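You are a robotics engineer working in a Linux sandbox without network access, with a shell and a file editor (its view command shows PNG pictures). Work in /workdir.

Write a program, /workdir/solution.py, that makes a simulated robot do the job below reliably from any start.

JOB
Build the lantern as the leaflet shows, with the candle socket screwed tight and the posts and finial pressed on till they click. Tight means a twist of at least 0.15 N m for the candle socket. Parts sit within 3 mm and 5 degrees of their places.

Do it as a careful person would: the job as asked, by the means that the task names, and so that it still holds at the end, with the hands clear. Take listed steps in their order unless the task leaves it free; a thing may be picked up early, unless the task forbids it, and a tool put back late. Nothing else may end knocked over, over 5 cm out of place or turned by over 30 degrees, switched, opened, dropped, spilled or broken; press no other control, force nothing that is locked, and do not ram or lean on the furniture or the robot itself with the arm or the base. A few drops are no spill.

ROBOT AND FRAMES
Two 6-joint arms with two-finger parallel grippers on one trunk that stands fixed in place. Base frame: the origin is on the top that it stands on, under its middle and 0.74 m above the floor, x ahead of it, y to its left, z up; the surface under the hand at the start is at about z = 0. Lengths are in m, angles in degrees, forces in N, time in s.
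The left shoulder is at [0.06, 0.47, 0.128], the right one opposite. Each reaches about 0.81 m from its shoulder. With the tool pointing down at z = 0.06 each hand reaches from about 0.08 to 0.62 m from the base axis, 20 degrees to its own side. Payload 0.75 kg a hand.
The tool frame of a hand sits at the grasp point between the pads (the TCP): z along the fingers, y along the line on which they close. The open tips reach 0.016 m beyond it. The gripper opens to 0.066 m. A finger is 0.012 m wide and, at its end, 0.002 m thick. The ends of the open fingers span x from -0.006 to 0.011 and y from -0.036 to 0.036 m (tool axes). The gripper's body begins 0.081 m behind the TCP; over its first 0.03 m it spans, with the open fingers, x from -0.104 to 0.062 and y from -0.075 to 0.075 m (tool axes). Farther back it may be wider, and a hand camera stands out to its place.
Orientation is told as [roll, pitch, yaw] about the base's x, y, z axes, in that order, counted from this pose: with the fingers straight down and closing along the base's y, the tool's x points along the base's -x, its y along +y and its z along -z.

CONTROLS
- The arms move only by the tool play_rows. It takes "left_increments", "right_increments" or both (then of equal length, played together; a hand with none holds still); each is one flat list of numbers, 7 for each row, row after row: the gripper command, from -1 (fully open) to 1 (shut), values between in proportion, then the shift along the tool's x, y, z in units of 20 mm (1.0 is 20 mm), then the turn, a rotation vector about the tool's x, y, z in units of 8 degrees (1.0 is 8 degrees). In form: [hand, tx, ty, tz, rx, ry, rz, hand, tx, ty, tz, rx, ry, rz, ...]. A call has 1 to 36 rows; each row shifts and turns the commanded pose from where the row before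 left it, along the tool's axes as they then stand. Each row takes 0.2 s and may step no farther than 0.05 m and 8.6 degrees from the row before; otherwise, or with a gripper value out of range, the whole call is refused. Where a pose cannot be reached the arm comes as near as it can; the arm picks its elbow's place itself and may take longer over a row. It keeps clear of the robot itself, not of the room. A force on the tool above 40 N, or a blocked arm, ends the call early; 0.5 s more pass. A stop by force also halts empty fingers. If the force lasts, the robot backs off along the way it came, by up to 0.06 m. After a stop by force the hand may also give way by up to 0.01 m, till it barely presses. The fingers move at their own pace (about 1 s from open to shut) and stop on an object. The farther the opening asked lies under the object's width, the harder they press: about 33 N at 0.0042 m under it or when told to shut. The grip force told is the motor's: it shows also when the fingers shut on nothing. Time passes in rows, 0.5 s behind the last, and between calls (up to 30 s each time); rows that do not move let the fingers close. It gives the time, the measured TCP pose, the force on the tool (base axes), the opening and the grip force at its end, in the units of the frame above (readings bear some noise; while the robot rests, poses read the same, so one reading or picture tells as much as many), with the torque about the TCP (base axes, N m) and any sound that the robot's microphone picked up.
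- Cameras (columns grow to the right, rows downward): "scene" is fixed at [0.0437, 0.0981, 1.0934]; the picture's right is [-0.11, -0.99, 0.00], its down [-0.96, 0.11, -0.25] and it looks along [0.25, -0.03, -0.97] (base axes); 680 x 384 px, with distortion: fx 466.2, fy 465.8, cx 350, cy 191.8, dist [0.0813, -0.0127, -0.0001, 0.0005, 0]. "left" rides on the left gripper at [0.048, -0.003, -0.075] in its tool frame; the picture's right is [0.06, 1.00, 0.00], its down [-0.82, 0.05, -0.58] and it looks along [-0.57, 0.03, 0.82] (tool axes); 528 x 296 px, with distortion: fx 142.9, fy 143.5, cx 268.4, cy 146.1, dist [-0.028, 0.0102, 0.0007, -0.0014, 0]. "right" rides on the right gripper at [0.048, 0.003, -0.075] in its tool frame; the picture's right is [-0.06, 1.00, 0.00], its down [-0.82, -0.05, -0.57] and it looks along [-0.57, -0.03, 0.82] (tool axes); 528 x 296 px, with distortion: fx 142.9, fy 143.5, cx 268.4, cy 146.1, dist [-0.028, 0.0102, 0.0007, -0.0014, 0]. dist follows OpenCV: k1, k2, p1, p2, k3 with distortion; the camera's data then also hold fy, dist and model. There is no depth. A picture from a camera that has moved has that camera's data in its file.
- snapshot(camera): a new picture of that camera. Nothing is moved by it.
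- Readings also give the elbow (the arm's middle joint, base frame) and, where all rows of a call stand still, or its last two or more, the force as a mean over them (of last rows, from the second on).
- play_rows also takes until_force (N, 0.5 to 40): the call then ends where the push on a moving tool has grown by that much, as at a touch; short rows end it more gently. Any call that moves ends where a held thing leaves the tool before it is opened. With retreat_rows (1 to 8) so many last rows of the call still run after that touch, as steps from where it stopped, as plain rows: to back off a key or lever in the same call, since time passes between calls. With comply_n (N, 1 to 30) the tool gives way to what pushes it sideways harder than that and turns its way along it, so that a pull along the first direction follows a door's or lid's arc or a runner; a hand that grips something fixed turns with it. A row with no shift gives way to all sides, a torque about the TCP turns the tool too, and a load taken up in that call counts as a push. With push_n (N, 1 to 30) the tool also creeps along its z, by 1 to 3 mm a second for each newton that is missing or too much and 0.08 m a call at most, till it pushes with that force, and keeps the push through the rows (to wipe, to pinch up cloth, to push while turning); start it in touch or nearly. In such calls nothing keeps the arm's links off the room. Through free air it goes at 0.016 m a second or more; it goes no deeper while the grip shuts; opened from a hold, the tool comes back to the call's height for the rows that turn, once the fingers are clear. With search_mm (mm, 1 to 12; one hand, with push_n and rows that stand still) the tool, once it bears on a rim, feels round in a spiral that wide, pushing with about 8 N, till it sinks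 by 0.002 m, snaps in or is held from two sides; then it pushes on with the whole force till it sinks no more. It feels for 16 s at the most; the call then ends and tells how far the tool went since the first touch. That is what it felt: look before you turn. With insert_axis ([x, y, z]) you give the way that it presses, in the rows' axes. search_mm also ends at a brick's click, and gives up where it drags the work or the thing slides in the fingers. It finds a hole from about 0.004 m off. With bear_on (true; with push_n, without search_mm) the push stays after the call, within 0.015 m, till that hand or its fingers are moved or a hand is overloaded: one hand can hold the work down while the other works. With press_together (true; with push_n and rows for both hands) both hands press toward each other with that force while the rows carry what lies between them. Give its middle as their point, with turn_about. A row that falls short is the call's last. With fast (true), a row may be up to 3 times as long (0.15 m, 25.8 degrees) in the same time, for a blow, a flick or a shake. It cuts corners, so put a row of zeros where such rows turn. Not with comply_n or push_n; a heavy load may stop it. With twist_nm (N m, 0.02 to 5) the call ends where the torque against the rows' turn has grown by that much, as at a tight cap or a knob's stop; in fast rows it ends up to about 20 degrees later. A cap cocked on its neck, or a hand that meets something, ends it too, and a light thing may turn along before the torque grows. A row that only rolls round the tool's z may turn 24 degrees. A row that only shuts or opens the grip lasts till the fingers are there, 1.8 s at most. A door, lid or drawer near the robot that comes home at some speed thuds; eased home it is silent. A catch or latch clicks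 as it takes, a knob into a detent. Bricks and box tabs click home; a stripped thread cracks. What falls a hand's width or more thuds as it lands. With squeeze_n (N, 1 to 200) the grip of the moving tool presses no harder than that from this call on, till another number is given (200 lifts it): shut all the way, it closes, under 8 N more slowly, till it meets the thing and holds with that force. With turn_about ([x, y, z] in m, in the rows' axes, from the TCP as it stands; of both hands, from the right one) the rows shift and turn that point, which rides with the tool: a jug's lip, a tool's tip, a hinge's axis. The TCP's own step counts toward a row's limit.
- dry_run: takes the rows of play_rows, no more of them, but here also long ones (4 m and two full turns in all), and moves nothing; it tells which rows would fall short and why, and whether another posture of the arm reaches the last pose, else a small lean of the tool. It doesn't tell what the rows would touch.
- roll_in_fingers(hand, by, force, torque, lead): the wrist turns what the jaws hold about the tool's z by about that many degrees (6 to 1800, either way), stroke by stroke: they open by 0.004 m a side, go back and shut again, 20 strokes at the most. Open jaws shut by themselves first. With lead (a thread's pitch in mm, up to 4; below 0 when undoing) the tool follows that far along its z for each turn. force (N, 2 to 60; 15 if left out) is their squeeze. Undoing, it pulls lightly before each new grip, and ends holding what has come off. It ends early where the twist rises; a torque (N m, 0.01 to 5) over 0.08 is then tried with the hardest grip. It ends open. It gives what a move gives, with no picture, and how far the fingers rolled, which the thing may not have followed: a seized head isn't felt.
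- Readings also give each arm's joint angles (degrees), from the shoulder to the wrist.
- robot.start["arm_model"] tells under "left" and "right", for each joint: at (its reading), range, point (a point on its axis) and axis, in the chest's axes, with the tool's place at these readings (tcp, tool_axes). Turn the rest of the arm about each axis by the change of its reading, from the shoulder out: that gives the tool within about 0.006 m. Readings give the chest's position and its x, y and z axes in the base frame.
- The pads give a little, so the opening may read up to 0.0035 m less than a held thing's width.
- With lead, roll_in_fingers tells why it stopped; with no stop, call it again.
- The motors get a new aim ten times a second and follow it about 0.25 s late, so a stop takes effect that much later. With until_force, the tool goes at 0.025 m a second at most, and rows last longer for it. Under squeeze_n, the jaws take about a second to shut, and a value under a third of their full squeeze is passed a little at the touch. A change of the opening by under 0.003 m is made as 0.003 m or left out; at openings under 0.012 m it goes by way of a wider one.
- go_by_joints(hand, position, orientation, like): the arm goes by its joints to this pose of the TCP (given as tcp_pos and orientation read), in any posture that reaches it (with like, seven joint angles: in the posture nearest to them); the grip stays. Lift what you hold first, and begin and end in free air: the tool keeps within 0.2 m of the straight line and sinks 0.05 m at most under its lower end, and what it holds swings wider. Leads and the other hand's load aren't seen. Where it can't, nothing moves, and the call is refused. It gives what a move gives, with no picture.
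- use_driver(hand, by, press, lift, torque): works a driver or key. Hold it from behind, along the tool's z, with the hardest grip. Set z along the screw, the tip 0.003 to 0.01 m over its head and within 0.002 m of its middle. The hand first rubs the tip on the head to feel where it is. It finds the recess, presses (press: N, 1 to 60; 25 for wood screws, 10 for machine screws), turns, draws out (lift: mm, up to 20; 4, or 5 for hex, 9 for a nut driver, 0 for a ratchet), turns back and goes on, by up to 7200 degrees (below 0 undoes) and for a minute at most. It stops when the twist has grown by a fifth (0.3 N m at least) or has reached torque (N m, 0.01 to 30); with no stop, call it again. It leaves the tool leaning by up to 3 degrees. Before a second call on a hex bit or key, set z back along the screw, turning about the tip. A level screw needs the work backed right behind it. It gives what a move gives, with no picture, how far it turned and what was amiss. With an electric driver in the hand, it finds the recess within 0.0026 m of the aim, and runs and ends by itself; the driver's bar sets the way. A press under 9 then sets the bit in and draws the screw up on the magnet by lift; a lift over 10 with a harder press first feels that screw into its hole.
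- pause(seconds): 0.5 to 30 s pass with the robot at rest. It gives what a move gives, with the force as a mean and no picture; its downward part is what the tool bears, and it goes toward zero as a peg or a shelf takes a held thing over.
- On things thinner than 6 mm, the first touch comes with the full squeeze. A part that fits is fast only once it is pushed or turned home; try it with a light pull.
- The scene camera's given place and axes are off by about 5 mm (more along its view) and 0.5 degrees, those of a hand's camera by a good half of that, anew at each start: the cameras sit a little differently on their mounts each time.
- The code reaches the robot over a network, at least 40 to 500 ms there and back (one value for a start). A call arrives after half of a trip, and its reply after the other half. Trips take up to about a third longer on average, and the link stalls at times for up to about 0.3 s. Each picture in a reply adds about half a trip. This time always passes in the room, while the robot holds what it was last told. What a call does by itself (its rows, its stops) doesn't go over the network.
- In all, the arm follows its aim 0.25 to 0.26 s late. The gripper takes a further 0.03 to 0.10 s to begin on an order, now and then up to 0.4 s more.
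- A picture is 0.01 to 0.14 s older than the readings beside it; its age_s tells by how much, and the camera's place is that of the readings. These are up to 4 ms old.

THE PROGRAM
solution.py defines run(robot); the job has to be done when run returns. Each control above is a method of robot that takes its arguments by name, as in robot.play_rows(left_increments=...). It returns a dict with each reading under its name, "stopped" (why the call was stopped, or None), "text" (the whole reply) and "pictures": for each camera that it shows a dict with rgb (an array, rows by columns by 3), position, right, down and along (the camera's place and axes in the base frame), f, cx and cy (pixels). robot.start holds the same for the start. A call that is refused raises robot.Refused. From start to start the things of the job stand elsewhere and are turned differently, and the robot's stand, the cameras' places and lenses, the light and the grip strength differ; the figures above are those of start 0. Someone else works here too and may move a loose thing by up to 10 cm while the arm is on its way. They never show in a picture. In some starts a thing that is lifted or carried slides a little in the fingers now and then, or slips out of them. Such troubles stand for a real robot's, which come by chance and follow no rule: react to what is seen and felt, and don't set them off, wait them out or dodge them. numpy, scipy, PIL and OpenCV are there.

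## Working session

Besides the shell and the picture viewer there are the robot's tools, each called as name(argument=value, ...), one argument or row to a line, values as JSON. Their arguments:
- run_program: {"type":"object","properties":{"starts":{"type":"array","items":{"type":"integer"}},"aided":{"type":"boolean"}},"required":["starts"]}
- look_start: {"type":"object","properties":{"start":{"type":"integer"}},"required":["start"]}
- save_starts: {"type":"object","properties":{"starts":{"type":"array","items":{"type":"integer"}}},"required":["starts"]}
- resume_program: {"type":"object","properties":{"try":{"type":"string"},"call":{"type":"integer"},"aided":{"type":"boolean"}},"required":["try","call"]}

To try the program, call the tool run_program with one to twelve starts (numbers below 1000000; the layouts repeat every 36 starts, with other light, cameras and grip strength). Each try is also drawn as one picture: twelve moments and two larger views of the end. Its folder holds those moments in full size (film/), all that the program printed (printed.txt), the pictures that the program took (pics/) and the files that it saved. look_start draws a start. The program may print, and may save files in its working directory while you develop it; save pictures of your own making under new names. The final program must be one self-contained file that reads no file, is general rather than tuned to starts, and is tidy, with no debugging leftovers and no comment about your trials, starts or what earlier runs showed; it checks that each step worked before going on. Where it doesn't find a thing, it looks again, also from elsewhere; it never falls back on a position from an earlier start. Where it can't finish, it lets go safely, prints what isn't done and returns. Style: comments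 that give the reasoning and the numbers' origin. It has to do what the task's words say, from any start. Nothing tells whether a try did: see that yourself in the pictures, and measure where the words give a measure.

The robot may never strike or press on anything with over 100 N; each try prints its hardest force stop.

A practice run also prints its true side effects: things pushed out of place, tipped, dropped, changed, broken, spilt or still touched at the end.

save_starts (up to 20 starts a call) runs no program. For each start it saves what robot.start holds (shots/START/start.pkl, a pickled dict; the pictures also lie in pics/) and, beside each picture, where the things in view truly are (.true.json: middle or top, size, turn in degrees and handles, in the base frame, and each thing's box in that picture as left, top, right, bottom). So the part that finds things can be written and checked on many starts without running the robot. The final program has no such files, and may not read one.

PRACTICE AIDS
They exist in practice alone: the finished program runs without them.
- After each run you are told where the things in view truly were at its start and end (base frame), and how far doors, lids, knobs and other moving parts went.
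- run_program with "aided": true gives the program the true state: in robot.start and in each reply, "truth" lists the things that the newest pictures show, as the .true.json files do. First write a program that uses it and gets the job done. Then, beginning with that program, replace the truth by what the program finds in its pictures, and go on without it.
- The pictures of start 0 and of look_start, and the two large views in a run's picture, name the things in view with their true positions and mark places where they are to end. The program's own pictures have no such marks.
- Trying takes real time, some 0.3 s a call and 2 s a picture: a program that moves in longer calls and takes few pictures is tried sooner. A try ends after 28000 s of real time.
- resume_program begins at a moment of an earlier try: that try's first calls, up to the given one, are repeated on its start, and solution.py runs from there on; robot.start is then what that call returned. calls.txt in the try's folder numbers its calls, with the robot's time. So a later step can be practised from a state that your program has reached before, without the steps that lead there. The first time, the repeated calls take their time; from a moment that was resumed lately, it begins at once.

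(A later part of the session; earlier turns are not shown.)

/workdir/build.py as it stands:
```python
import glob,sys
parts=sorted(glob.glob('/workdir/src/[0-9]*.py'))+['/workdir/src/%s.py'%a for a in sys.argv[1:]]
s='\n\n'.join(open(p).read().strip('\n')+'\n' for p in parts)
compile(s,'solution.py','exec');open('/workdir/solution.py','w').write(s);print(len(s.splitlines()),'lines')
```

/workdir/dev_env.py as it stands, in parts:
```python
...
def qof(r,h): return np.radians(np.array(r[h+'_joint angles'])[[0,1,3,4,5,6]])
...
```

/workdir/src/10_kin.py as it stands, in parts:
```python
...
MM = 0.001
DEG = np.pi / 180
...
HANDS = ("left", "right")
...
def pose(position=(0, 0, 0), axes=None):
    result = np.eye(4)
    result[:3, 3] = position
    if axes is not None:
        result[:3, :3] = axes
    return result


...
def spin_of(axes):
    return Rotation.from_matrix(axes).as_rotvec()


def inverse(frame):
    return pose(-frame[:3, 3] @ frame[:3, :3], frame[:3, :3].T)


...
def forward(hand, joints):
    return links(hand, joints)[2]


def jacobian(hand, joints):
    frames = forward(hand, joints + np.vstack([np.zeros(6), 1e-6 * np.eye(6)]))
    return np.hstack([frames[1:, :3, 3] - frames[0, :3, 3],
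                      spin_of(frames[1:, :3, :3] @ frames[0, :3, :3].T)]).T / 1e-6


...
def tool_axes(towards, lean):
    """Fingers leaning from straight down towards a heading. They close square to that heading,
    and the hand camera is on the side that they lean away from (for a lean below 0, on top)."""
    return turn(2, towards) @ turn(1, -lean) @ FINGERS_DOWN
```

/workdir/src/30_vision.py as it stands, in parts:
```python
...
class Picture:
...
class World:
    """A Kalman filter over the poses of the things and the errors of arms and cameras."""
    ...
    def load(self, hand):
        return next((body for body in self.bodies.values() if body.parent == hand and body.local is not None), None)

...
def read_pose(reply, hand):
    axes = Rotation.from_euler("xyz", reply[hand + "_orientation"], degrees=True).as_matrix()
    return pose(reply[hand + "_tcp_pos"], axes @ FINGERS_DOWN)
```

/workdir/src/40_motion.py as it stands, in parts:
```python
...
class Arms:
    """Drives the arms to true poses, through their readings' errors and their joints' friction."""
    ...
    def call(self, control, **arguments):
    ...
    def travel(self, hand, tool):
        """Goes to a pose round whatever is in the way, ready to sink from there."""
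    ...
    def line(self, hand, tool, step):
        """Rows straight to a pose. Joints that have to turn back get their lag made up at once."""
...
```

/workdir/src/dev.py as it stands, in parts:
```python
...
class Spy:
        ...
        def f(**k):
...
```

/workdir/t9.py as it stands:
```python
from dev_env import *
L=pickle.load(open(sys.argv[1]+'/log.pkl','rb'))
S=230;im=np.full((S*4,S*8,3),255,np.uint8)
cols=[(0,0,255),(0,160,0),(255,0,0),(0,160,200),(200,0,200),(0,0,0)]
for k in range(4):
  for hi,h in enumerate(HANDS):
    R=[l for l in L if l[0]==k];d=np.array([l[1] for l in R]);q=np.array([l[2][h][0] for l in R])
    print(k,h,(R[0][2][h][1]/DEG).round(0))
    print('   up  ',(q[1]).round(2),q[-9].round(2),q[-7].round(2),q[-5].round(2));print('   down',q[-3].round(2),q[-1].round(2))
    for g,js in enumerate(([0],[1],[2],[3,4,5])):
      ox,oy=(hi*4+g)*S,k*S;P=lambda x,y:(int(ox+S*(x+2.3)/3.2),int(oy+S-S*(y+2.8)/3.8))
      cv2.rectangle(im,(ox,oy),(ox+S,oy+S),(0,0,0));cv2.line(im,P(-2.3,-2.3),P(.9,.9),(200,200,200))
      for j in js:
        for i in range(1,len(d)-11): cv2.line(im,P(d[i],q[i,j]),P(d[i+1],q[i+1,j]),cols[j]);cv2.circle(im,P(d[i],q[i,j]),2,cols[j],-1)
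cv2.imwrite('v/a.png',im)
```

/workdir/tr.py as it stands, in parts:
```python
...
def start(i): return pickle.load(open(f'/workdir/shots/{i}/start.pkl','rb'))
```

View /workdir/v/a.png

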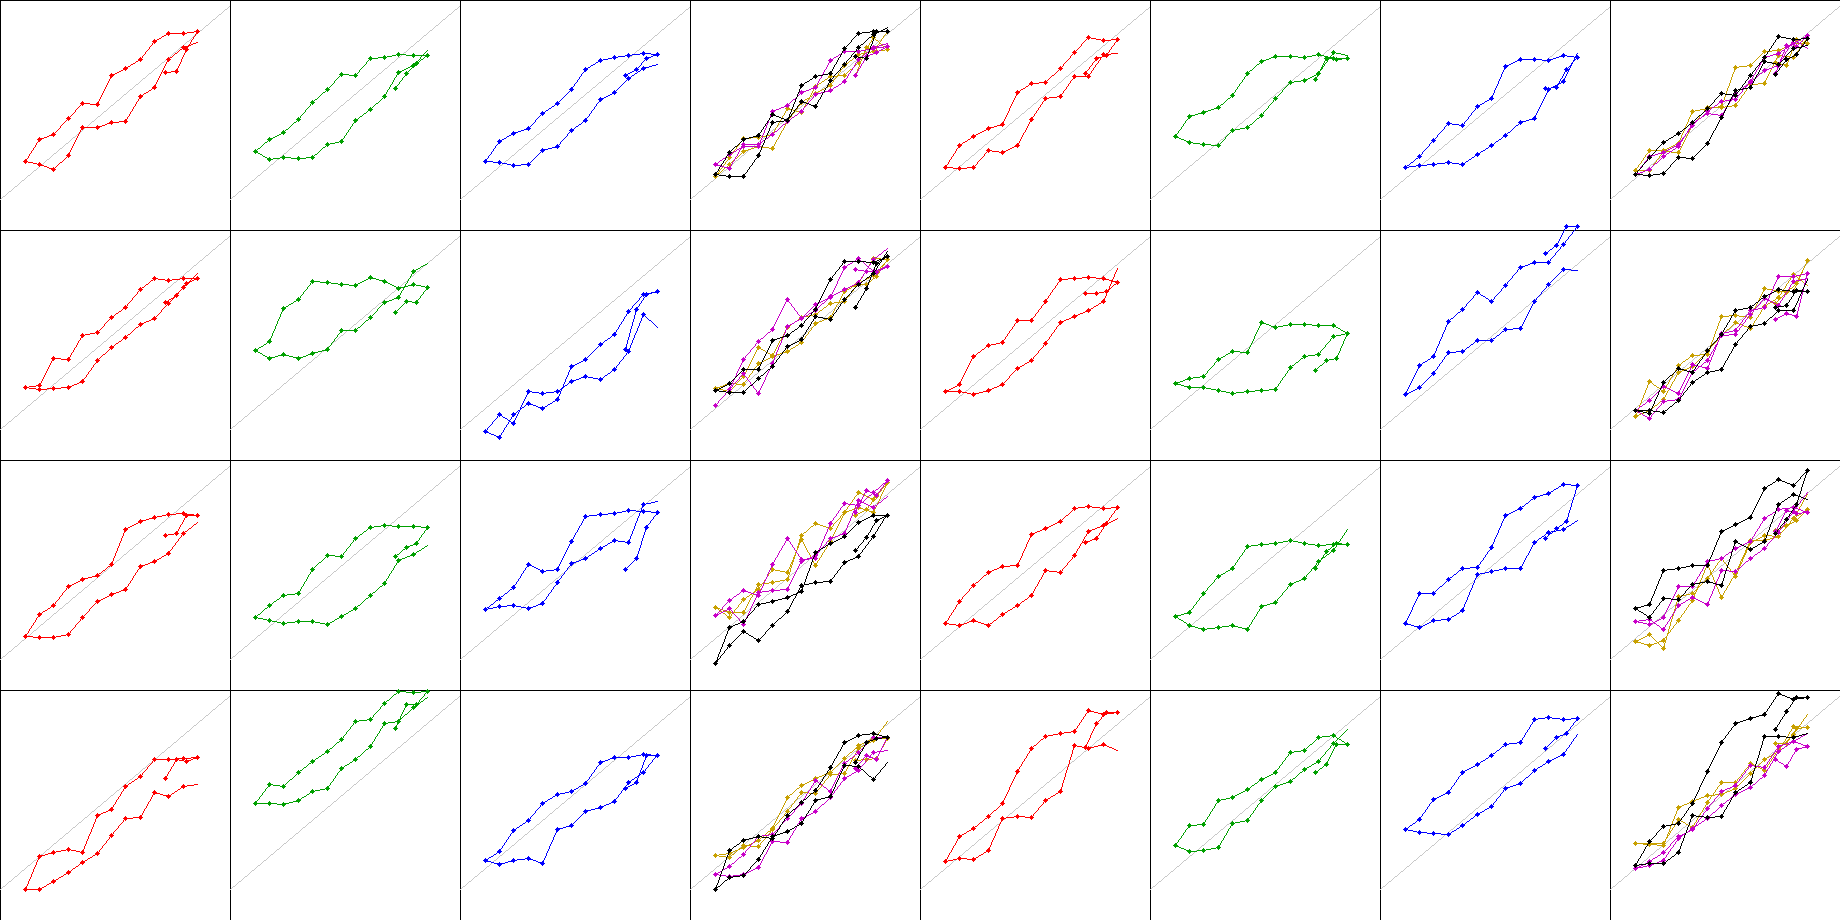

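```bash
cd /workdir && cat dev_env.py feas.py tr.py mont.py; python3 t9.py runs/009_start9
```

```text
import glob as _g, pickle, sys, time
for _f in sorted(_g.glob('/workdir/src/[0-9]*.py')): exec(compile(open(_f).read(),_f,'exec'))
from mont import mont
from tr import truth,start
np.set_printoptions(linewidth=200,suppress=True,precision=4)
def draw(W,pic,bodies,s=3,crop=None,gamma=0.8,scene=None,flip=True,box=False):
    im=cv2.resize((255*(pic.rgb/255.)**gamma).astype(np.uint8),None,fx=s,fy=s,interpolation=cv2.INTER_CUBIC)
    allp=[]
    for b in bodies:
        if b.local is None: continue
        e=Edges(pic,W.camera(pic.camera)[0],b.shape,W.pose(b),scene or W.scene())
        for u,sg,cr in zip(e.pixel,e.signed,e.crease):
            cv2.circle(im,tuple(np.round(((u+0.5)*s-0.5)*8).astype(int)),9,(0,255,0) if sg else (0,255,255) if cr else (255,0,255),-1,cv2.LINE_AA,3);allp.append(u)
    if box and allp:
        c=(np.min(allp,0)+np.max(allp,0))/2;x0,y0=np.clip(c-box/2,0,pic.size-box).astype(int);crop=(x0,y0,x0+box,y0+box)
    if crop: im=im[crop[1]*s:crop[3]*s,crop[0]*s:crop[2]*s]
    return im[::-1,::-1] if flip and pic.camera!='scene' else im

def qof(r,h): return np.radians(np.array(r[h+'_joint angles'])[[0,1,3,4,5,6]])
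SHORT={'lantern base':'base','drip dish':'dish','lantern candle':'candle','candle socket':'socket','roof finial':'finial','tin roof':'roof','top frame':'frame','post holder':'holder','pane holder':'rack','grooved post':'post'}
def shape_of(n):
    if n.startswith('post'): return post_shape()
    if n in('red','green','blue','yellow'): return pane_shape(n)
    return globals()[n+'_shape']()
def true_poses(T):
    if isinstance(T,dict): T=list(T.values())
    out={};k=0
    for t in T:
        n=SHORT.get(t['name'],t['name'].split()[0]);c=np.array(t['centre']);R=turn(2,t['yaw']*DEG);z0=t['foot_top_z'][0]
        if n in('tack','leaflet') or n not in list(SHORT.values())+['red','green','blue','yellow']: continue
        if n=='post': n='post%d'%k;k+=1;z0+=0.014
        if n in('socket','finial'):
            R=turn(2,t['yaw']*DEG+LYING[n])@turn(1,t['tilt']*DEG);out[n]=pose(c-R[:,2]*t['size'][2]/2,R)
        else: out[n]=pose([c[0],c[1],z0],R)
    C=[out[k] for k in('green','blue','red','yellow') if k in out]
    if 'rack' not in out and len(C)==4: out['rack']=pose(np.mean([c[:3,3] for c in C],0)*(1,1,0),C[0][:3,:3])
    if 'holder' in out and k<4:
        for i in range(4): out['post%d'%i]=out['holder']@pose([POST_SLOTS[i],0,0.024])
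    return out
LYING={'socket':np.pi,'finial':np.pi}
def true_world(S,T,sig=(.5*MM,.5*MM,.3*MM,.1*DEG,.1*DEG,.4*DEG)):
    W=World(S)
    for n,P in true_poses(T).items(): W.put(W.add(n,shape_of(n)),P,sig)
    return W
def set_arm(W,r,pic=None):
    for h in HANDS:
        P=read_pose(r,h)
        if pic is not None and pic.camera==h: P=pic.given@inverse(W.seat[h])
        W.read_joints(h,solve(h,P));W.width[h]=r[h+'_width']
def add_furniture(W,pic=None):
    b=W.add('shelves',shelves_shape());l=W.add('leaflet',leaflet_shape())
    if pic is None: return
    def scan(body,frames,sig):
        best=(-1,None)
        for F in frames:
            W.put(body,F,sig);e=Edges(pic,W.camera('scene')[0],body.shape,F,W.scene())
            if len(e)<30: continue
            e.keep(np.random.permutation(len(e))[:200])
            g=np.arange(-.026,.027,.002);tr=np.array([(x,y,0,0,0,0) for x in g for y in g])
            s=e.score(pic.tint,e.pixel+np.einsum('nij,tj->tni',e.motion,tr),1.25)
            if s.max()>best[0]: best=(s.max(),nudged(F,tr[s.argmax()]))
        W.put(body,best[1],sig);return best[0]
    a=scan(l,[pose([x,y,0],turn(2,a*DEG)@turn(1,30*DEG)) for x in np.arange(.35,.61,.05) for y in np.arange(-.05,.26,.05) for a in(-3,0,3)],[.003,.003,0,0,0,.02])
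    c=scan(b,[pose([x,y,0]) for x in(.49,.54,.59) for y in np.arange(-.05,.21,.05)],[.003,.003,0,0,0,0])
    return a,c
from dev_env import *
import os
def lean_of(T): 
    z=T[:3,2];l=np.arccos(-z[2])/DEG;return int(round(l*(1 if T[2,0]<=1e-6 else -1)))
def world(i):
    f=f'shots/{i}/world.pkl'
    S=start(i);W=true_world(S,truth(i))
    if os.path.exists(f):
        add_furniture(W);P=pickle.load(open(f,'rb'))
        for k in P: W.put(W.bodies[k],P[k],[.003]*2+[0]*4)
    else:
        pic=Picture('scene',S['pictures']['scene']);[W.observe(pic,W.bodies[k]) for k in('base','frame') if k in W.bodies]
        print(add_furniture(W,pic),end=' ');pickle.dump({k:W.pose(W.bodies[k]) for k in('shelves','leaflet')},open(f,'wb'))
    return W
if __name__=='__main__':
  for i in map(int,sys.argv[1:]):
    W=world(i);B=W.bodies;out=[];t=time.time()
    print(i,W.pose(B['shelves'])[:2,3].round(3),W.pose(B['leaflet'])[:2,3].round(3),end=' ')
    if 'base' not in B: print('nobase');continue
    base=W.pose(B['base'])
    def do(name,how,goals,final=None,keep=True):
        if name not in B: out.append(name[:3]+':?');return 0
        p=choose(W,B[name],how,goals)
        if keep: out.append('%s:%s'%(name[:3],'XXX' if p.hand is None else '%s%d/%d(%.1f)'%(p.hand[0],lean_of(W.pose(B[name])@p.grip),lean_of(p.goal@p.grip),p.cost)))
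        B[name].local=p.goal if p.hand else goals[0][1]
        return p.cost
    do('dish',DISH,turned(base@DISH_PLACE,ALL_ROUND))
    do('socket',LYING_SOCKET,sum((turned(base@P,ALL_ROUND) for P in PANE_PLACES),[]))
    do('socket',SOCKET,turned(base@SOCKET_PLACE,ALL_ROUND))
    do('candle',CANDLE,turned(base@SOCKET_PLACE@CANDLE_PLACE,ALL_ROUND))
    for k in range(4): do('post%d'%k,POST,turned(base@POST_PLACES[k],SQUARE))
    if all(k in B for k in PANES):
        home={k:B[k].local for k in PANES};costs=[]
        front=int(np.argmin([(base@P)[0,3] for P in PANE_PLACES]))
        for r in list(range(4))+[None]:
            for k in PANES: B[k].local=home[k]
            rr=np.argmin(costs) if r is None else r
            c=sum(do(k,PANE,turned(base@PANE_PLACES[(front+rr+PANES_ROUND.index(k))%4],SQUARE[::2]),keep=r is None) for k in PANES)
            if r is not None: costs.append(c)
        out.append(str(np.round(costs,0)))
    do('frame',FRAME,turned(base@FRAME_PLACE,SQUARE))
    do('roof',ROOF,turned(base@FRAME_PLACE@ROOF_PLACE,SQUARE))
    do('finial',FINIAL,turned(base@FRAME_PLACE@ROOF_PLACE@FINIAL_PLACE,ALL_ROUND))
    print(' '.join(out),'%.0fs'%(time.time()-t),flush=True)
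import json,pickle,numpy as np
def truth(i):
    T=[]
    for c in ['scene','left','right']:
        for t in json.load(open(f'/workdir/shots/{i}/pics/000_{c}.true.json'))['things']:
            if not any(u['name']==t['name'] and u['centre']==t['centre'] for u in T): T.append(t)
    return T
def start(i): return pickle.load(open(f'/workdir/shots/{i}/start.pkl','rb'))
import sys,cv2,pickle,numpy as np
def mont(ims,out,cols=2,s=1.9,labels=None,gamma=1.0):
    L=[]
    for i,im in enumerate(ims):
        if gamma!=1: im=(255*(im/255.)**gamma).astype(np.uint8)
        im=cv2.resize(np.ascontiguousarray(im[...,::-1]),None,fx=s,fy=s,interpolation=cv2.INTER_CUBIC)
        if labels is not None: cv2.putText(im,str(labels[i]),(5,18),0,0.6,(255,0,255),2)
        L.append(im)
    H=max(a.shape[0] for a in L);W=max(a.shape[1] for a in L)
    L=[cv2.copyMakeBorder(a,0,H-a.shape[0],0,W-a.shape[1],0) for a in L]
    while len(L)%cols: L.append(np.zeros_like(L[0]))
    cv2.imwrite(out,np.vstack([np.hstack(L[r:r+cols]) for r in range(0,len(L),cols)]))
0 left [ 35. -12.  97.  -0.  95.   5.]
   up   [-0.2  -0.46 -0.25 -0.24 -0.25  0.07] [-0.27 -0.41 -0.46 -0.02  0.09 -0.08] [-0.32 -0.38 -0.42  0.09  0.12 -0.12] [ 0.11 -0.43 -0.39 -0.04 -0.05  0.21]
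   down [ 0.45  0.31  0.63 -0.07  0.1   0.54] [ 0.52  0.42  0.31 -0.06  0.41  0.41]
0 right [ 35. -13.  98.   0.  95.   5.]
   up   [-0.22 -0.31 -0.46 -0.04 -0.21 -0.22] [-0.22 -0.31 -0.63 -0.14 -0.13 -0.24] [-0.2  -0.28 -0.6  -0.14 -0.09 -0.22] [-0.63 -0.27 -0.48  0.07 -0.24 -0.33]
   down [0.24 0.58 0.41 0.13 0.12 0.15] [0.46 0.46 0.35 0.03 0.22 0.56]
1 left [43. 23. 50. -0. 97. -2.]
   up   [-0.19 -0.36 -0.97  0.09  0.35 -0.27] [-0.13 -0.04 -1.33 -0.07  0.09  0.07] [-0.12 -0.01 -1.3  -0.07  0.13  0.08] [-0.24 -0.3  -1.03 -0.03  0.04 -0.13]
   down [0.24 0.88 0.36 0.13 0.08 0.15] [0.23 0.99 0.22 0.1  0.21 0.33]
1 right [43. 24. 49.  0. 98. -2.]
   up   [-0.05 -1.32  0.61 -0.22 -0.49 -0.27] [-0.27 -1.15  0.06 -0.19 -0.31 -0.38] [-0.25 -1.24  0.31 -0.2  -0.46 -0.36] [-0.06 -0.94 -0.25 -0.3  -0.1  -0.39]
   down [0.31 0.64 0.08 0.04 0.3  0.2 ] [ 0.23  1.01 -0.63 -0.05  0.55  0.12]
2 left [41.  4. 75. -1. 61.  2.]
   up   [-0.25 -0.6  -0.8   0.08  0.13 -0.5 ] [-0.53 -0.97  0.27  0.18  0.02 -0.52] [-0.5  -0.96  0.39  0.16 -0.01 -0.48] [-0.09 -0.85 -0.18 -0.27  0.06 -0.2 ]
   down [ 0.13  0.15  1.02  0.32  0.14 -0.27] [0.16 0.22 0.67 0.08 0.43 0.1 ]
2 right [41.  3. 75. -1. 61.  1.]
   up   [-0.36 -0.8  -0.3  -0.16 -0.18 -0.22] [-0.42 -0.74 -0.41  0.11 -0.13 -0.4 ] [-0.42 -0.72 -0.34  0.1  -0.12 -0.39] [-0.31 -0.8  -0.41 -0.32 -0.17 -0.1 ]
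   down [ 0.2   0.34  0.3  -0.09  0.38  0.2 ] [ 0.31  0.26  0.91  0.05 -0.36  0.22]
3 left [ 23. -37. 118.   1.  98.   2.]
   up   [-0.46  0.36 -0.63 -0.17 -0.3  -0.2 ] [-0.53  0.5  -0.5  -0.27 -0.46 -0.28] [-0.51  0.52 -0.45 -0.26 -0.43 -0.26] [-0.88  0.38 -0.6  -0.26 -0.34 -0.63]
   down [ 0.09  0.92  0.16 -0.11  0.05  0.17] [-0.19  0.87  0.17 -0.01 -0.11 -0.1 ]
3 right [ 23. -36. 118.   0.  97.   3.]
   up   [ 0.04 -0.37  0.04  0.11 -0.15  0.35] [-0.23 -0.23 -0.19  0.01 -0.25 -0.04] [-0.22 -0.12 -0.11  0.03 -0.25 -0.12] [-0.31  0.   -0.25 -0.07 -0.12 -0.23]
   down [ 0.91  0.66  0.57 -0.09 -0.1   0.79] [ 0.76  0.55  0.46 -0.    0.01  0.86]
```

```bash
cd /workdir && cat > t10.py <<'E'
from dev_env import *
L,T=pickle.load(open('runs/005_start9/log.pkl','rb'))
print(type(L),len(L),[type(x) for x in L[0]])
S=start(9);W=World(S)
rows=[]
for l in L:
    r=[x for x in l if isinstance(x,dict) and 'time' in x][0];p=[x for x in l if isinstance(x,dict) and 'rgb' in x][0];h=[x for x in l if x in HANDS][0] if 0 else [x for x in l if isinstance(x,str) and x in HANDS][0]
    P=read_pose(r,h);C=Picture(h,p).given@inverse(W.seat[h]);Q=forward(h,qof(r,h))
    tw=lambda a,b:np.r_[(a[:3,3]-b[:3,3])/MM,spin_of(a[:3,:3]@b[:3,:3].T)/DEG]
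    rows.append(np.r_[tw(P,C),tw(P,Q),tw(C,Q)])
rows=np.array(rows);print(rows.std(0).reshape(3,6));print(rows.mean(0).reshape(3,6))
print(r);print({k:v for k,v in p.items() if k!='rgb'})
E
python3 t10.py; head -c 2500 runs/007_start9/texts.txt
```

```text
<class 'list'> 84 [<class 'str'>, <class 'str'>, <class 'dict'>, <class 'dict'>, <class 'tuple'>]
[[0.3749 0.3071 0.3352 0.0383 0.0422 0.035 ]
 [0.235  0.1877 0.2796 0.0634 0.0632 0.0599]
 [0.4049 0.2775 0.3738 0.0475 0.0464 0.0471]]
[[-0.4504  0.1594 -0.0474  0.0464 -0.0069  0.02  ]
 [-0.0026 -0.0112  0.0289 -0.0029 -0.001  -0.0114]
 [ 0.4478 -0.1706  0.0763 -0.0493  0.0059 -0.0314]]
{'stopped': None, 'time': 361.1, 'left_tcp_pos': [0.2995, 0.3512, 0.2692], 'left_orientation': [-0.3, 0.2, -19.9], 'left_contact_force': [-0.6, -0.8, 0.2], 'left_mean force': [-0.11, 0.11, -0.24], 'left_ft_torque': [-0.02, -0.01, 0.03], 'left_width': 0.0, 'left_grasp_force': 25.7, 'left_joint angles': [26.1, -16.8, 0.0, 99.8, 0.3, 97.2, 6.2], 'left_elbow': [0.0329, 0.4829, 0.432], 'right_tcp_pos': [0.2997, -0.3509, 0.2675], 'right_orientation': [0.7, -0.5, 20.2], 'right_contact_force': [2.7, 2.0, 1.8], 'right_mean force': [3.27, 2.73, 1.61], 'right_ft_torque': [0.0, -0.11, -0.11], 'right_width': 0.0, 'right_grasp_force': 26.1, 'right_joint angles': [25.9, -17.2, 0.0, 100.5, 0.7, 96.3, 5.7], 'right_elbow': [0.031, -0.4839, 0.4317], "right joints allow a turn about the tool's z of": [170.0, -180.0], 'chest position': [-0.0001, 0.0001, 0.128], 'chest axes': [[1.0, 0.0, 0.0], [0.0, 1.0, 0.0], [0.0, 0.0, 1.0]], 'pictures': {}}
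{'position': array([ 0.2546, -0.3654,  0.342 ]), 'right': array([-0.289 ,  0.9573,  0.0123]), 'down': array([0.7816, 0.2285, 0.5804]), 'along': array([ 0.5528,  0.1773, -0.8143]), 'f': 142.9, 'cx': 268.4, 'cy': 146.1, 'fy': 143.5, 'dist': array([-0.028 ,  0.0102,  0.0007, -0.0014,  0.    ]), 'model': 'radial', 'age_s': 0.115}
#6 play_rows
time: 5.8
left_tcp_pos: [0.2954, 0.2969, 0.3384]
left_orientation: [0.6, 0.9, 0.0]
left_contact_force: [0.7, -0.2, -0.1]
left_mean force: [0.65, -0.61, 0.62]
left_ft_torque: [0.03, 0.06, 0.01]
left_width: 0.066
left_grasp_force: 0.0
left_joint angles: [36.3, -8.5, 0.0, 78.1, 0.1, 111.5, 36.2]
left_elbow: [0.072, 0.461, 0.434]
right_tcp_pos: [0.2474, -0.3583, 0.2978]
right_orientation: [-1.7, -16.9, 31.0]
right_contact_force: [2.6, 4.1, 4.1]
right_mean force: [2.38, 3.3, 5.05]
right_ft_torque: [-0.09, 0.1, 0.08]
right_width: 0.066
right_grasp_force: 0.1
right_joint angles: [32.8, -35.9, 0.0, 109.9, -2.3, 89.3, 1.8]
right_elbow: [-0.047, -0.5388, 0.4061]
right joints allow a turn about the tool's z of: [170.0, -170.0]
chest position: [-0.0001, 0.0001, 0.128]
chest axes: [[1.0, 0.0, 0.0], [0.0, 1.0, 0.0], [0.0, 0.0, 1.0]]
#7 play_rows
time: 8.2
left_tcp_pos: [0.2422, 0.159, 0.2663]
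left_orientation: [0.0, 2.2, 0.0]
left_contact_force: [4.2, -9.8, 4.1]
left_mean force: [3.73, -7.81, 4.87]
left_ft_torque: [0.11, 0.04, 0.1]
left_width: 0.066
left_grasp_force: 0.0
left_joint angles: [58.6, 1.4, 0.0, 81.0, 1.9, 98.7, 58.8]
left_elbow: [0.0949, 0.4131, 0.4261]
right_tcp_pos: [0.2473, -0.3585, 0.2975]
right_orientation: [-1.7, -16.8, 30.9]
right_contact_force: [1.9, 3.4, 4.4]
right_mean force: [2.48, 3.17, 4.51]
right_ft_torque: [-0.05, 0.08, 0.05]
right_width: 0.066
right_grasp_force: 0.0
right_joint angles: [32.8, -35.9, 0.0, 109.9, -2.3, 89.3, 1.8]
right_elbow: [-0.047, -0.5388, 0.4061]
left joints allow a turn about the tool's z of: [230.0, -110.0]
chest position: [-0.0001, 0.0001, 0.128]
chest axes: [[1.0, 0.0, 0.0], [0.0, 1.0, 0.0], [0.0, 0.0, 1.0]]
#9 play_rows
time: 12.3
left_tcp_pos: [0.2149, 0.2039, 0.272]
left_orientation: [-2.3, -24.8, -58.8]
left_contact_force: [2.0, -5.9, 5.0]
left_mean force: [2.21, -6.18, 3.94]
left_ft_torque: [-0.04, 0.1, 0.1]
left_width: 0.066
left_grasp_force: 0.1
left_joint angles: [58.1, -25.2, 0.0, 109.8, 2.7, 70.7, -1.5]
left_elbow: [0.0209, 0.533, 0.425]
right_tcp_pos: [0.2473, -0.3586, 0.2971]
right_orientation: [-1.7, -16.8, 30.9]
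right_contact_force: [1.9, 2.9, 3.2]
right_mean force: [2.19, 2.99, 3.19]
right_ft_torque: [-0.04, 0.11, 0.09]
right_width: 0.066
right_grasp_force: 0.0
right_joint angles: [32.8, -36.0, 0.0, 110.0, -2.3, 89.3, 1.8]
right_elbow: [-0.048, -0.539, 0.406]
left joints allow a turn about the tool's z of: [170.0, -170.0]
chest position: [-0.0001, 0.0001, 0.128]
chest axes: [[1.0, 0.0, 0.0],
```

```bash
cd /workdir && cat > src/hyst.py <<'E'
def run(robot):
    w=World(robot.start);a=Arms(robot,w);LOG=[]
    def rows_of(h,aims):
        rows=[];last=forward(h,a.aim[h])
        for tool in forward(h,np.array(aims)):
            st=inverse(last)@tool;rows.append([-1,*(st[:3,3]/.02),*(spin_of(st[:3,:3])/(8*DEG))]);last=tool
        a.aim[h]=aims[-1];return np.ravel(rows).tolist()
    def go(tag,f,**k):
        r=a.call('play_rows',**{h+'_increments':rows_of(h,f(h)) for h in HANDS},**k)
        LOG.append((tag,{h:(w.joints[h].copy(),a.aim[h].copy(),r.get(h+'_mean force',r[h+'_contact_force']),r[h+'_ft_torque'],r[h+'_joint angles']) for h in HANDS},r['time']))
    for k,(p,az,lean) in enumerate((((0.3,0.3,0.26),-30,0),((0.42,0.13,0.27),-45,10))):
        for h,s in(('left',1),('right',-1)): a.travel(h,pose(np.array(p)*(1,s,1),tool_axes(s*az*DEG,lean*DEG)))
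        q0=dict(a.aim)
        for i in range(14): go(('A',k),lambda h:[q0[h]-x*DEG for x in(1,2,2,2,1,0,0,0)])
        for i in range(8): go(('B',k),lambda h:[q0[h]]*5)
        for i in range(20): go(('C',k),lambda h:[q0[h]+0.03*(i+1)*DEG]*2)
        for i in range(8): go(('D',k),lambda h:[q0[h]+x*DEG*(-1)**j for j,x in enumerate((1.2,1,.8,.7,.6,.5,.4,.3,.2,.1,0))])
        for i in range(10): go(('E',k),lambda h:[q0[h]+0.0005*DEG*(-1)**i]*2)
    pickle.dump(LOG,open('log.pkl','wb'))
E
python3 build.py dev hyst
```

```text
1380 lines
```

run_program(
  starts=[9],
  aided=true,
)

```text
start 9: the program ran to its end; ended at 202 s after 124 calls; force stops 0; side effects: none; picture: runs/010_start9/film.png
truly, at the start (base frame, m): lantern base middle [0.245, 0.059, 0.026], turned -98.0 degrees; drip dish middle [0.095, 0.099, 0.006], turned 51.0 degrees; lantern candle middle [0.445, 0.12, 0.031], turned -107.0 degrees; blue pane middle [0.259, -0.105, 0.072], turned -90.0 degrees; yellow pane middle [0.349, -0.105, 0.072], turned -90.0 degrees; red pane middle [0.304, -0.105, 0.072], turned -90.0 degrees; green pane middle [0.211, -0.105, 0.072], turned -90.0 degrees; top frame middle [0.407, -0.338, 0.007], turned 36.0 degrees; tin roof middle [0.087, -0.189, 0.04], turned 171.0 degrees; candle socket middle [0.186, 0.309, 0.015], turned -165.0 degrees; grooved post middle [0.405, 0.355, 0.088], turned -90.0 degrees; grooved post middle [0.405, 0.299, 0.088], turned -90.0 degrees; grooved post middle [0.405, 0.243, 0.088], turned -90.0 degrees; grooved post middle [0.405, 0.187, 0.088], turned -90.0 degrees; roof finial middle [0.229, 0.24, 0.013], turned 12.0 degrees; pane holder middle [0.28, -0.105, 0.017], turned -90.0 degrees
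truly, at the end (base frame, m): lantern base middle [0.245, 0.059, 0.026], turned -98.0 degrees; drip dish middle [0.095, 0.099, 0.006], turned 51.0 degrees; lantern candle middle [0.445, 0.12, 0.031], turned -107.0 degrees; blue pane middle [0.259, -0.105, 0.072], turned -90.0 degrees; yellow pane middle [0.349, -0.105, 0.072], turned -90.0 degrees; red pane middle [0.304, -0.105, 0.072], turned -90.0 degrees; green pane middle [0.211, -0.105, 0.072], turned -90.0 degrees; top frame middle [0.407, -0.338, 0.007], turned 36.0 degrees; tin roof middle [0.087, -0.189, 0.04], turned 171.0 degrees; candle socket middle [0.186, 0.309, 0.015], turned -165.0 degrees; grooved post middle [0.405, 0.355, 0.088], turned -90.0 degrees; grooved post middle [0.405, 0.299, 0.088], turned -90.0 degrees; grooved post middle [0.405, 0.243, 0.088], turned -90.0 degrees; grooved post middle [0.405, 0.187, 0.088], turned -90.0 degrees; roof finial middle [0.229, 0.24, 0.013], turned 12.0 degrees; lantern leaflet middle [0.63, 0.066, 0.133], turned -93.0 degrees
```

```bash
cd /workdir && cat > t11.py <<'E'
from dev_env import *
np.set_printoptions(precision=2)
L=pickle.load(open(sys.argv[1]+'/log.pkl','rb'))
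tw=lambda a,b:np.r_[(a[:3,3]-b[:3,3])/MM,spin_of(a[:3,:3]@b[:3,:3].T)/DEG]
for k in range(2):
  for h in HANDS[:2]:
    for tag in 'ABCDE':
      R=[l[1][h] for l in L if l[0]==(tag,k)]
      e=np.array([(r[0]-r[1])/DEG for r in R]);c=np.array([tw(forward(h,r[0]),forward(h,r[1])) for r in R])
      print(k,h[0],tag,'mean',e.mean(0),'sd',e.std(0),'dsd',np.diff(e,axis=0).std(0),'cart sd',c.std(0))
h='left'
for tag in 'ABCDE':
    for r in [l[1][h] for l in L if l[0]==(tag,1)]: print(tag,(r[0]-r[1])/DEG,tw(forward(h,r[0]),forward(h,r[1])),np.round(r[2],1))
E
python3 t11.py runs/010_start9
```

```text
0 l A mean [-0.59 -0.33 -0.44 -0.09 -0.01 -0.74] sd [0.19 0.15 0.24 0.12 0.2  0.22] dsd [0.25 0.16 0.26 0.16 0.28 0.34] cart sd [0.63 0.75 0.81 0.13 0.12 0.09]
0 l B mean [-0.94 -0.41  0.16 -0.   -0.29 -1.04] sd [0.02 0.03 0.09 0.01 0.04 0.02] dsd [0.02 0.04 0.03 0.   0.04 0.02] cart sd [0.17 0.04 0.62 0.05 0.09 0.  ]
0 l C mean [-0.62 -0.35  0.13 -0.13 -0.14 -0.66] sd [0.08 0.13 0.07 0.05 0.12 0.11] dsd [0.05 0.08 0.04 0.04 0.1  0.06] cart sd [0.3  0.35 0.63 0.11 0.16 0.07]
0 l D mean [-0.12 -0.16  0.52 -0.06 -0.11 -0.3 ] sd [0.16 0.08 0.08 0.12 0.13 0.23] dsd [0.12 0.13 0.11 0.09 0.22 0.12] cart sd [0.34 0.65 0.24 0.08 0.17 0.14]
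0 l E mean [ 0.04 -0.23  0.44 -0.25 -0.1  -0.08] sd [0.01 0.02 0.04 0.   0.03 0.03] dsd [0.01 0.02 0.03 0.   0.04 0.03] cart sd [0.09 0.13 0.18 0.02 0.04 0.03]
0 r A mean [-0.84 -0.56 -0.27  0.11 -0.13 -0.85] sd [0.16 0.14 0.18 0.11 0.15 0.16] dsd [0.19 0.16 0.18 0.18 0.21 0.12] cart sd [0.62 0.78 0.66 0.08 0.16 0.14]
0 r B mean [-0.88 -0.84  0.17  0.09 -0.27 -0.98] sd [0.06 0.03 0.1  0.01 0.03 0.06] dsd [0.02 0.05 0.05 0.   0.05 0.02] cart sd [0.36 0.13 0.53 0.05 0.09 0.  ]
0 r C mean [-0.87 -0.66  0.07  0.14 -0.14 -0.86] sd [0.05 0.1  0.09 0.1  0.11 0.04] dsd [0.03 0.1  0.06 0.11 0.11 0.04] cart sd [0.47 0.3  0.54 0.08 0.21 0.06]
0 r D mean [-0.7  -0.28  0.19  0.12  0.11 -0.71] sd [0.05 0.14 0.23 0.07 0.14 0.11] dsd [0.08 0.11 0.12 0.09 0.12 0.16] cart sd [0.69 0.35 0.66 0.05 0.08 0.12]
0 r E mean [-0.8  -0.24  0.04  0.15  0.16 -0.79] sd [0.01 0.02 0.01 0.   0.03 0.01] dsd [0.01 0.02 0.02 0.   0.03 0.01] cart sd [0.05 0.05 0.1  0.02 0.04 0.  ]
1 l A mean [-0.36 -0.79 -0.31 -0.07 -0.04 -0.45] sd [0.11 0.25 0.43 0.11 0.29 0.18] dsd [0.12 0.33 0.53 0.16 0.38 0.24] cart sd [0.86 0.81 0.84 0.12 0.18 0.13]
1 l B mean [-0.48 -0.34 -0.64 -0.2   0.2  -0.49] sd [0.04 0.05 0.08 0.01 0.04 0.04] dsd [0.01 0.06 0.11 0.   0.08 0.01] cart sd [0.22 0.26 0.55 0.06 0.05 0.  ]
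1 l C mean [-0.49 -0.51 -0.2   0.08 -0.03 -0.36] sd [0.04 0.11 0.23 0.1  0.2  0.08] dsd [0.04 0.09 0.12 0.1  0.2  0.07] cart sd [0.56 0.43 0.73 0.11 0.17 0.09]
1 l D mean [-0.28  0.3  -0.76  0.27  0.43 -0.23] sd [0.13 0.09 0.2  0.09 0.22 0.13] dsd [0.11 0.16 0.28 0.16 0.27 0.16] cart sd [0.91 0.9  1.24 0.14 0.16 0.1 ]
1 l E mean [-0.29  0.33 -1.08  0.23  0.81 -0.26] sd [0.01 0.03 0.07 0.03 0.05 0.01] dsd [0.02 0.03 0.05 0.03 0.05 0.01] cart sd [0.12 0.06 0.22 0.03 0.04 0.  ]
1 r A mean [-0.38 -0.02 -1.7   0.03  0.72 -0.07] sd [0.11 0.29 0.53 0.09 0.33 0.11] dsd [0.1  0.48 0.8  0.09 0.52 0.14] cart sd [0.84 0.88 1.01 0.12 0.13 0.15]
1 r B mean [-0.39  0.3  -1.86 -0.12  0.75  0.01] sd [0.02 0.03 0.09 0.05 0.05 0.02] dsd [0.02 0.05 0.1  0.04 0.09 0.02] cart sd [0.2  0.09 0.58 0.05 0.1  0.01]
1 r C mean [-0.44  0.21 -1.37  0.02  0.74  0.06] sd [0.04 0.08 0.15 0.08 0.27 0.12] dsd [0.05 0.07 0.14 0.07 0.25 0.07] cart sd [0.79 0.62 0.64 0.13 0.25 0.09]
1 r D mean [-0.05  0.9  -1.66  0.19  0.84  0.25] sd [0.07 0.16 0.31 0.07 0.36 0.07] dsd [0.1  0.2  0.29 0.1  0.24 0.11] cart sd [0.55 0.69 0.88 0.16 0.16 0.11]
1 r E mean [ 0.05  0.86 -1.55  0.15  0.51  0.37] sd [0.01 0.01 0.01 0.   0.01 0.01] dsd [0.01 0.01 0.02 0.   0.01 0.01] cart sd [0.05 0.1  0.08 0.   0.   0.  ]
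A [-0.18 -0.57 -0.62 -0.04  0.3  -0.18] [ 0.22  2.08  8.21 -0.56 -0.69  0.02] [0.1 0.5 2.3]
A [-0.18 -1.26  0.32 -0.22 -0.55 -0.19] [ 0.22  2.98  9.41 -0.84 -1.26  0.05] [ 1.8 -0.8  3.6]
A [-0.45 -1.06  0.22 -0.16 -0.45 -0.55] [ 1.92  4.28  8.21 -0.7  -1.12 -0.05] [ 1.9 -0.8  3.9]
A [-0.35 -0.85 -0.49 -0.08  0.15 -0.45] [ 1.02  3.58 10.01 -0.7  -0.97 -0.07] [ 1.4 -1.   3.8]
A [-0.34 -0.26 -1.27  0.11  0.45 -0.41] [ 1.92  1.68  9.11 -0.77 -0.76 -0.1 ] [ 1.3 -0.6  3.7]
A [-0.31 -0.59 -0.71 -0.2   0.2  -0.42] [ 1.72  2.98  8.91 -0.56 -0.97 -0.05] [ 1.7 -0.6  3.6]
A [-0.41 -0.82 -0.35 -0.03 -0.21 -0.69] [ 2.02  3.08  9.21 -0.84 -1.11 -0.27] [ 1.5 -0.7  3.4]
A [-0.32 -0.86 -0.15 -0.15 -0.29 -0.62] [ 1.62  2.98  8.41 -0.7  -1.11 -0.25] [ 1.6 -1.   3.8]
A [-0.2  -0.74 -0.37 -0.04  0.22 -0.2 ] [-0.08  2.68  8.31 -0.56 -0.69  0.02] [-1.1  2.1  0.7]
A [-0.41 -0.87 -0.42 -0.11 -0.   -0.32] [ 1.72  3.78  9.81 -0.77 -1.05  0.13] [ 1.5 -1.   3.6]
A [-0.5  -0.85  0.05  0.17 -0.19 -0.77] [ 1.42  3.78  7.11 -0.7  -0.69 -0.3 ] [ 1.5 -1.   3.1]
A [-0.41 -0.95  0.04  0.01 -0.28 -0.4 ] [ 1.32  3.58  8.11 -0.77 -0.91  0.02] [ 2.4 -1.5  4.6]
A [-0.46 -0.97  0.2  -0.09 -0.12 -0.47] [ 1.22  4.78  7.31 -0.49 -0.76  0.03] [-0.8  0.7  1.8]
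A [-0.55 -0.44 -0.73 -0.18  0.18 -0.56] [ 3.42  4.08  7.81 -0.49 -0.9   0.05] [ 1.4 -0.5  3.2]
B [-0.53 -0.37 -0.77 -0.18  0.25 -0.54] [ 3.32  3.98  7.41 -0.42 -0.83  0.05] [ 3.  -1.9  4.6]
B [-0.52 -0.39 -0.67 -0.18  0.16 -0.53] [ 3.32  3.88  7.01 -0.42 -0.83  0.05] [ 2.6 -1.3  4. ]
B [-0.51 -0.33 -0.71 -0.19  0.25 -0.52] [ 3.22  3.88  6.71 -0.35 -0.76  0.05] [ 2.3 -0.9  3.7]
B [-0.49 -0.35 -0.64 -0.19  0.2  -0.5 ] [ 3.12  3.78  6.51 -0.35 -0.76  0.05] [ 1.8 -0.7  3.2]
B [-0.46 -0.39 -0.54 -0.2   0.13 -0.48] [ 2.92  3.68  6.31 -0.35 -0.76  0.05] [ 1.6 -0.8  2.8]
B [-0.45 -0.33 -0.61 -0.2   0.24 -0.47] [ 2.82  3.68  6.11 -0.27 -0.69  0.05] [ 1.  -0.4  2.3]
B [-0.44 -0.36 -0.51 -0.21  0.17 -0.45] [ 2.72  3.58  5.81 -0.27 -0.69  0.05] [ 0.9 -0.2  2.4]
B [-0.41 -0.22 -0.7  -0.21  0.23 -0.43] [ 2.92  3.08  5.71 -0.27 -0.69  0.05] [0.5 0.1 1.9]
C [-0.46 -0.4  -0.43 -0.05  0.26 -0.45] [ 2.04  3.68  5.75 -0.31 -0.5   0.02] [-4.8  5.  -1.8]
C [-0.48 -0.43 -0.46 -0.09  0.23 -0.38] [ 2.35  3.88  6.2  -0.35 -0.59  0.13] [-5.7  4.8 -3.6]
C [-0.46 -0.45 -0.51 -0.14  0.1  -0.27] [ 2.77  3.58  6.64 -0.45 -0.75  0.24] [ 3.  -0.5  4. ]
C [-0.54 -0.49 -0.48 -0.07  0.02 -0.33] [ 3.09  3.78  6.88 -0.56 -0.77  0.23] [ 2.8 -0.8  2.4]
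C [-0.52 -0.45 -0.37  0.11 -0.1  -0.38] [ 2.8   2.97  6.02 -0.67 -0.64  0.11] [ 3.5 -3.7  6.5]
C [-0.53 -0.37 -0.43  0.07 -0.11 -0.39] [ 3.22  2.87  5.66 -0.63 -0.66  0.12] [ 4.9 -2.9  5.9]
C [-0.47 -0.49 -0.26  0.04 -0.26 -0.44] [ 2.84  2.67  5.8  -0.67 -0.75  0.03] [ 4.8 -3.7  4.4]
C [-0.48 -0.5   0.04  0.2  -0.33 -0.42] [ 2.26  2.57  4.25 -0.64 -0.49  0.01] [ 5.4 -5.1  6. ]
C [-0.51 -0.55  0.08  0.17 -0.41 -0.45] [ 2.57  2.76  4.49 -0.67 -0.57  0.01] [ 5.  -4.2  5.7]
C [-0.55 -0.56  0.01  0.23  0.08 -0.48] [ 1.49  3.96  4.72 -0.43 -0.24  0.01] [-8.   8.7 -6.6]
C [-0.44 -0.68  0.19  0.08 -0.26 -0.39] [ 1.61  3.25  4.96 -0.54 -0.54  0.03] [ 2.7 -1.8  3.2]
C [-0.41 -0.72  0.19  0.04 -0.32 -0.37] [ 1.63  3.15  5.3  -0.58 -0.63  0.04] [ 4.3 -2.7  3.3]
C [-0.48 -0.61  0.02  0.19  0.06 -0.31] [ 1.15  3.64  5.14 -0.47 -0.29  0.12] [-8.4  7.7 -7.1]
C [-0.5  -0.62 -0.04  0.16  0.04 -0.33] [ 1.47  3.74  5.58 -0.51 -0.38  0.13] [-6.9  7.6 -5.6]
C [-0.53 -0.64 -0.09  0.13 -0.09 -0.36] [ 2.1   3.63  6.02 -0.62 -0.54  0.14] [-0.9  0.6  1.1]
C [-0.53 -0.68 -0.09  0.08 -0.14 -0.27] [ 2.32  3.72  6.35 -0.66 -0.63  0.24] [-1.7  2.4  0.5]
C [-0.54 -0.37 -0.24  0.25  0.22 -0.35] [ 1.84  3.51  4.39 -0.41 -0.15  0.13] [-9.3 11.  -7.5]
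C [-0.52 -0.39 -0.26  0.1   0.17 -0.24] [ 2.16  3.6   4.73 -0.38 -0.31  0.25] [-9.  10.2 -7.6]
C [-0.45 -0.37 -0.4   0.05  0.1  -0.18] [ 2.28  2.89  5.36 -0.49 -0.47  0.26] [-1.5  2.6  0.1]
C [-0.48 -0.39 -0.43  0.04  0.06 -0.3 ] [ 2.61  2.98  5.7  -0.53 -0.56  0.16] [-1.3  2.6 -0.7]
D [-0.07  0.3  -0.78  0.24  0.51 -0.24] [ 0.22 -0.52  1.51 -0.13  0.15 -0.23] [ 0.1 -1.1  0.6]
D [-0.12  0.44 -0.48  0.2   0.06  0.01] [ 1.52 -1.02 -1.19 -0.13  0.15  0.07] [ 6.8 -6.1  3.9]
D [-0.23  0.1  -0.48  0.44  0.21 -0.17] [ 0.62 -0.02  1.71 -0.41  0.15 -0.07] [ 5.  -5.8  3.5]
D [-0.31  0.28 -1.03  0.15  0.37 -0.19] [ 2.52  0.58  3.11 -0.34 -0.2   0.08] [ 7.  -5.7  5.2]
D [-0.31  0.32 -0.74  0.23  0.64 -0.18] [1.32 1.38 1.01 0.02 0.29 0.07] [-6.5  6.1 -6.7]
D [-0.37  0.34 -0.7   0.36  0.49 -0.32] [ 1.72  1.08  0.71 -0.12  0.29 -0.05] [-0.5 -0.1 -0.9]
D [-0.51  0.29 -0.93  0.29  0.37 -0.46] [ 3.22  1.58  2.51 -0.34 -0.06 -0.03] [ 1.1 -0.6  0. ]
D [-0.29  0.3  -0.96  0.24  0.78 -0.26] [ 1.12  1.28  2.31 -0.05  0.22 -0.03] [-3.2  3.7 -3.3]
E [-0.29  0.31 -1.    0.24  0.81 -0.26] [ 1.13  1.28  2.42 -0.06  0.22 -0.03] [-3.6  3.3 -3.3]
E [-0.28  0.34 -1.06  0.24  0.84 -0.25] [ 1.12  1.17  2.5  -0.05  0.22 -0.03] [-3.2  3.5 -3. ]
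E [-0.29  0.35 -1.1   0.24  0.87 -0.25] [ 1.13  1.18  2.62 -0.06  0.22 -0.03] [-3.1  3.1 -2.8]
E [-0.29  0.28 -0.98  0.25  0.73 -0.26] [ 1.22  1.17  2.7  -0.12  0.15 -0.03] [-3.3  2.9 -3. ]
E [-0.29  0.29 -1.02  0.24  0.74 -0.25] [ 1.23  1.08  2.72 -0.13  0.15 -0.03] [-2.5  2.1 -2.8]
E [-0.29  0.3  -1.05  0.25  0.77 -0.25] [ 1.22  1.07  2.8  -0.12  0.15 -0.03] [-2.3  2.6 -2.2]
E [-0.3   0.31 -1.09  0.25  0.8  -0.27] [ 1.33  1.18  2.92 -0.13  0.15 -0.03] [-2.5  2.7 -2.4]
E [-0.31  0.34 -1.15  0.25  0.83 -0.28] [ 1.42  1.17  3.   -0.12  0.15 -0.03] [-2.2  2.1 -2. ]
E [-0.3   0.36 -1.19  0.25  0.85 -0.27] [ 1.43  1.08  3.02 -0.13  0.15 -0.03] [-2.   2.2 -2.1]
E [-0.26  0.37 -1.21  0.14  0.87 -0.24] [ 1.42  1.07  3.1  -0.06  0.08 -0.02] [-1.8  1.8 -1.7]
```

```bash
cd /workdir && cat > t12.py <<'E'
from dev_env import *
np.set_printoptions(precision=2)
L=pickle.load(open('runs/009_start9/log.pkl','rb'))
S=230;im=np.full((S*4,S*8,3),255,np.uint8)
cols=[(0,0,255),(0,160,0),(255,0,0),(0,160,200),(200,0,200),(0,0,0)]
for k in range(4):
  for hi,h in enumerate(HANDS):
    R=[l for l in L if l[0]==k];d=np.array([l[1] for l in R]);q=np.array([l[2][h][0] for l in R])
    tau=np.array([jacobian(h,l[2][h][1]+l[2][h][0]*DEG).T@np.r_[l[2][h][2],l[2][h][3]] for l in R])
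    print(k,h[0],(R[0][2][h][1]/DEG).round(0),'min',np.percentile(tau,10,axis=0),'max',np.percentile(tau,90,axis=0),'gap',np.percentile(d[:,None]-q,85,axis=0)/2-np.percentile(d[:,None]-q,15,axis=0)/2)
    for g,js in enumerate(([0],[1],[2],[3,4,5])):
      ox,oy=(hi*4+g)*S,k*S;sc=(1,6,4,.3)[g];P=lambda x,y:(int(ox+S*(x+1.6)/3.2),int(oy+S/2-S/2*y/sc))
      cv2.rectangle(im,(ox,oy),(ox+S,oy+S),(0,0,0));cv2.line(im,P(-1.6,0),P(1.6,0),(200,200,200));cv2.line(im,P(0,-sc),P(0,sc),(200,200,200))
      for j in js:
        for i in range(len(d)): cv2.circle(im,P(d[i]-q[i,j],tau[i,j]),2,cols[j],-1)
cv2.imwrite('v/a.png',im)
E
python3 t12.py
```

```text
0 l [ 35. -12.  97.  -0.  95.   5.] min [-0.35 -0.96 -1.42 -0.32 -0.44 -0.1 ] max [0.41 1.46 1.67 0.36 0.27 0.08] gap [0.36 0.43 0.4  0.12 0.17 0.22]
0 r [ 35. -13.  98.   0.  95.   5.] min [-0.44 -0.93 -1.22 -0.38 -0.29 -0.13] max [0.33 1.29 1.33 0.34 0.21 0.11] gap [0.29 0.5  0.45 0.19 0.12 0.22]
1 l [43. 23. 50. -0. 97. -2.] min [-0.32 -1.69 -1.67 -0.18 -1.08 -0.09] max [0.42 2.19 3.25 0.22 2.29 0.1 ] gap [0.26 0.6  0.38 0.17 0.2  0.19]
1 r [43. 24. 49.  0. 98. -2.] min [-0.55 -1.57 -1.84 -0.28 -1.6  -0.13] max [0.45 1.73 2.03 0.22 1.39 0.13] gap [0.35 0.7  0.37 0.17 0.21 0.26]
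2 l [41.  4. 75. -1. 61.  2.] min [-0.58 -1.61 -1.8  -0.24 -0.78 -0.09] max [0.46 2.26 2.11 0.23 0.74 0.12] gap [0.34 0.6  0.35 0.18 0.23 0.24]
2 r [41.  3. 75. -1. 61.  1.] min [-0.59 -1.69 -1.78 -0.29 -0.71 -0.15] max [0.52 2.16 1.98 0.29 1.01 0.13] gap [0.41 0.55 0.47 0.21 0.22 0.39]
3 l [ 23. -37. 118.   1.  98.   2.] min [-0.36 -0.57 -1.34 -0.48 -0.34 -0.09] max [0.29 0.89 1.58 0.46 0.3  0.08] gap [0.33 0.27 0.41 0.16 0.18 0.27]
3 r [ 23. -36. 118.   0.  97.   3.] min [-0.29 -0.64 -1.36 -0.41 -0.39 -0.11] max [0.31 0.8  1.41 0.52 0.2  0.11] gap [0.45 0.3  0.43 0.14 0.13 0.46]
```

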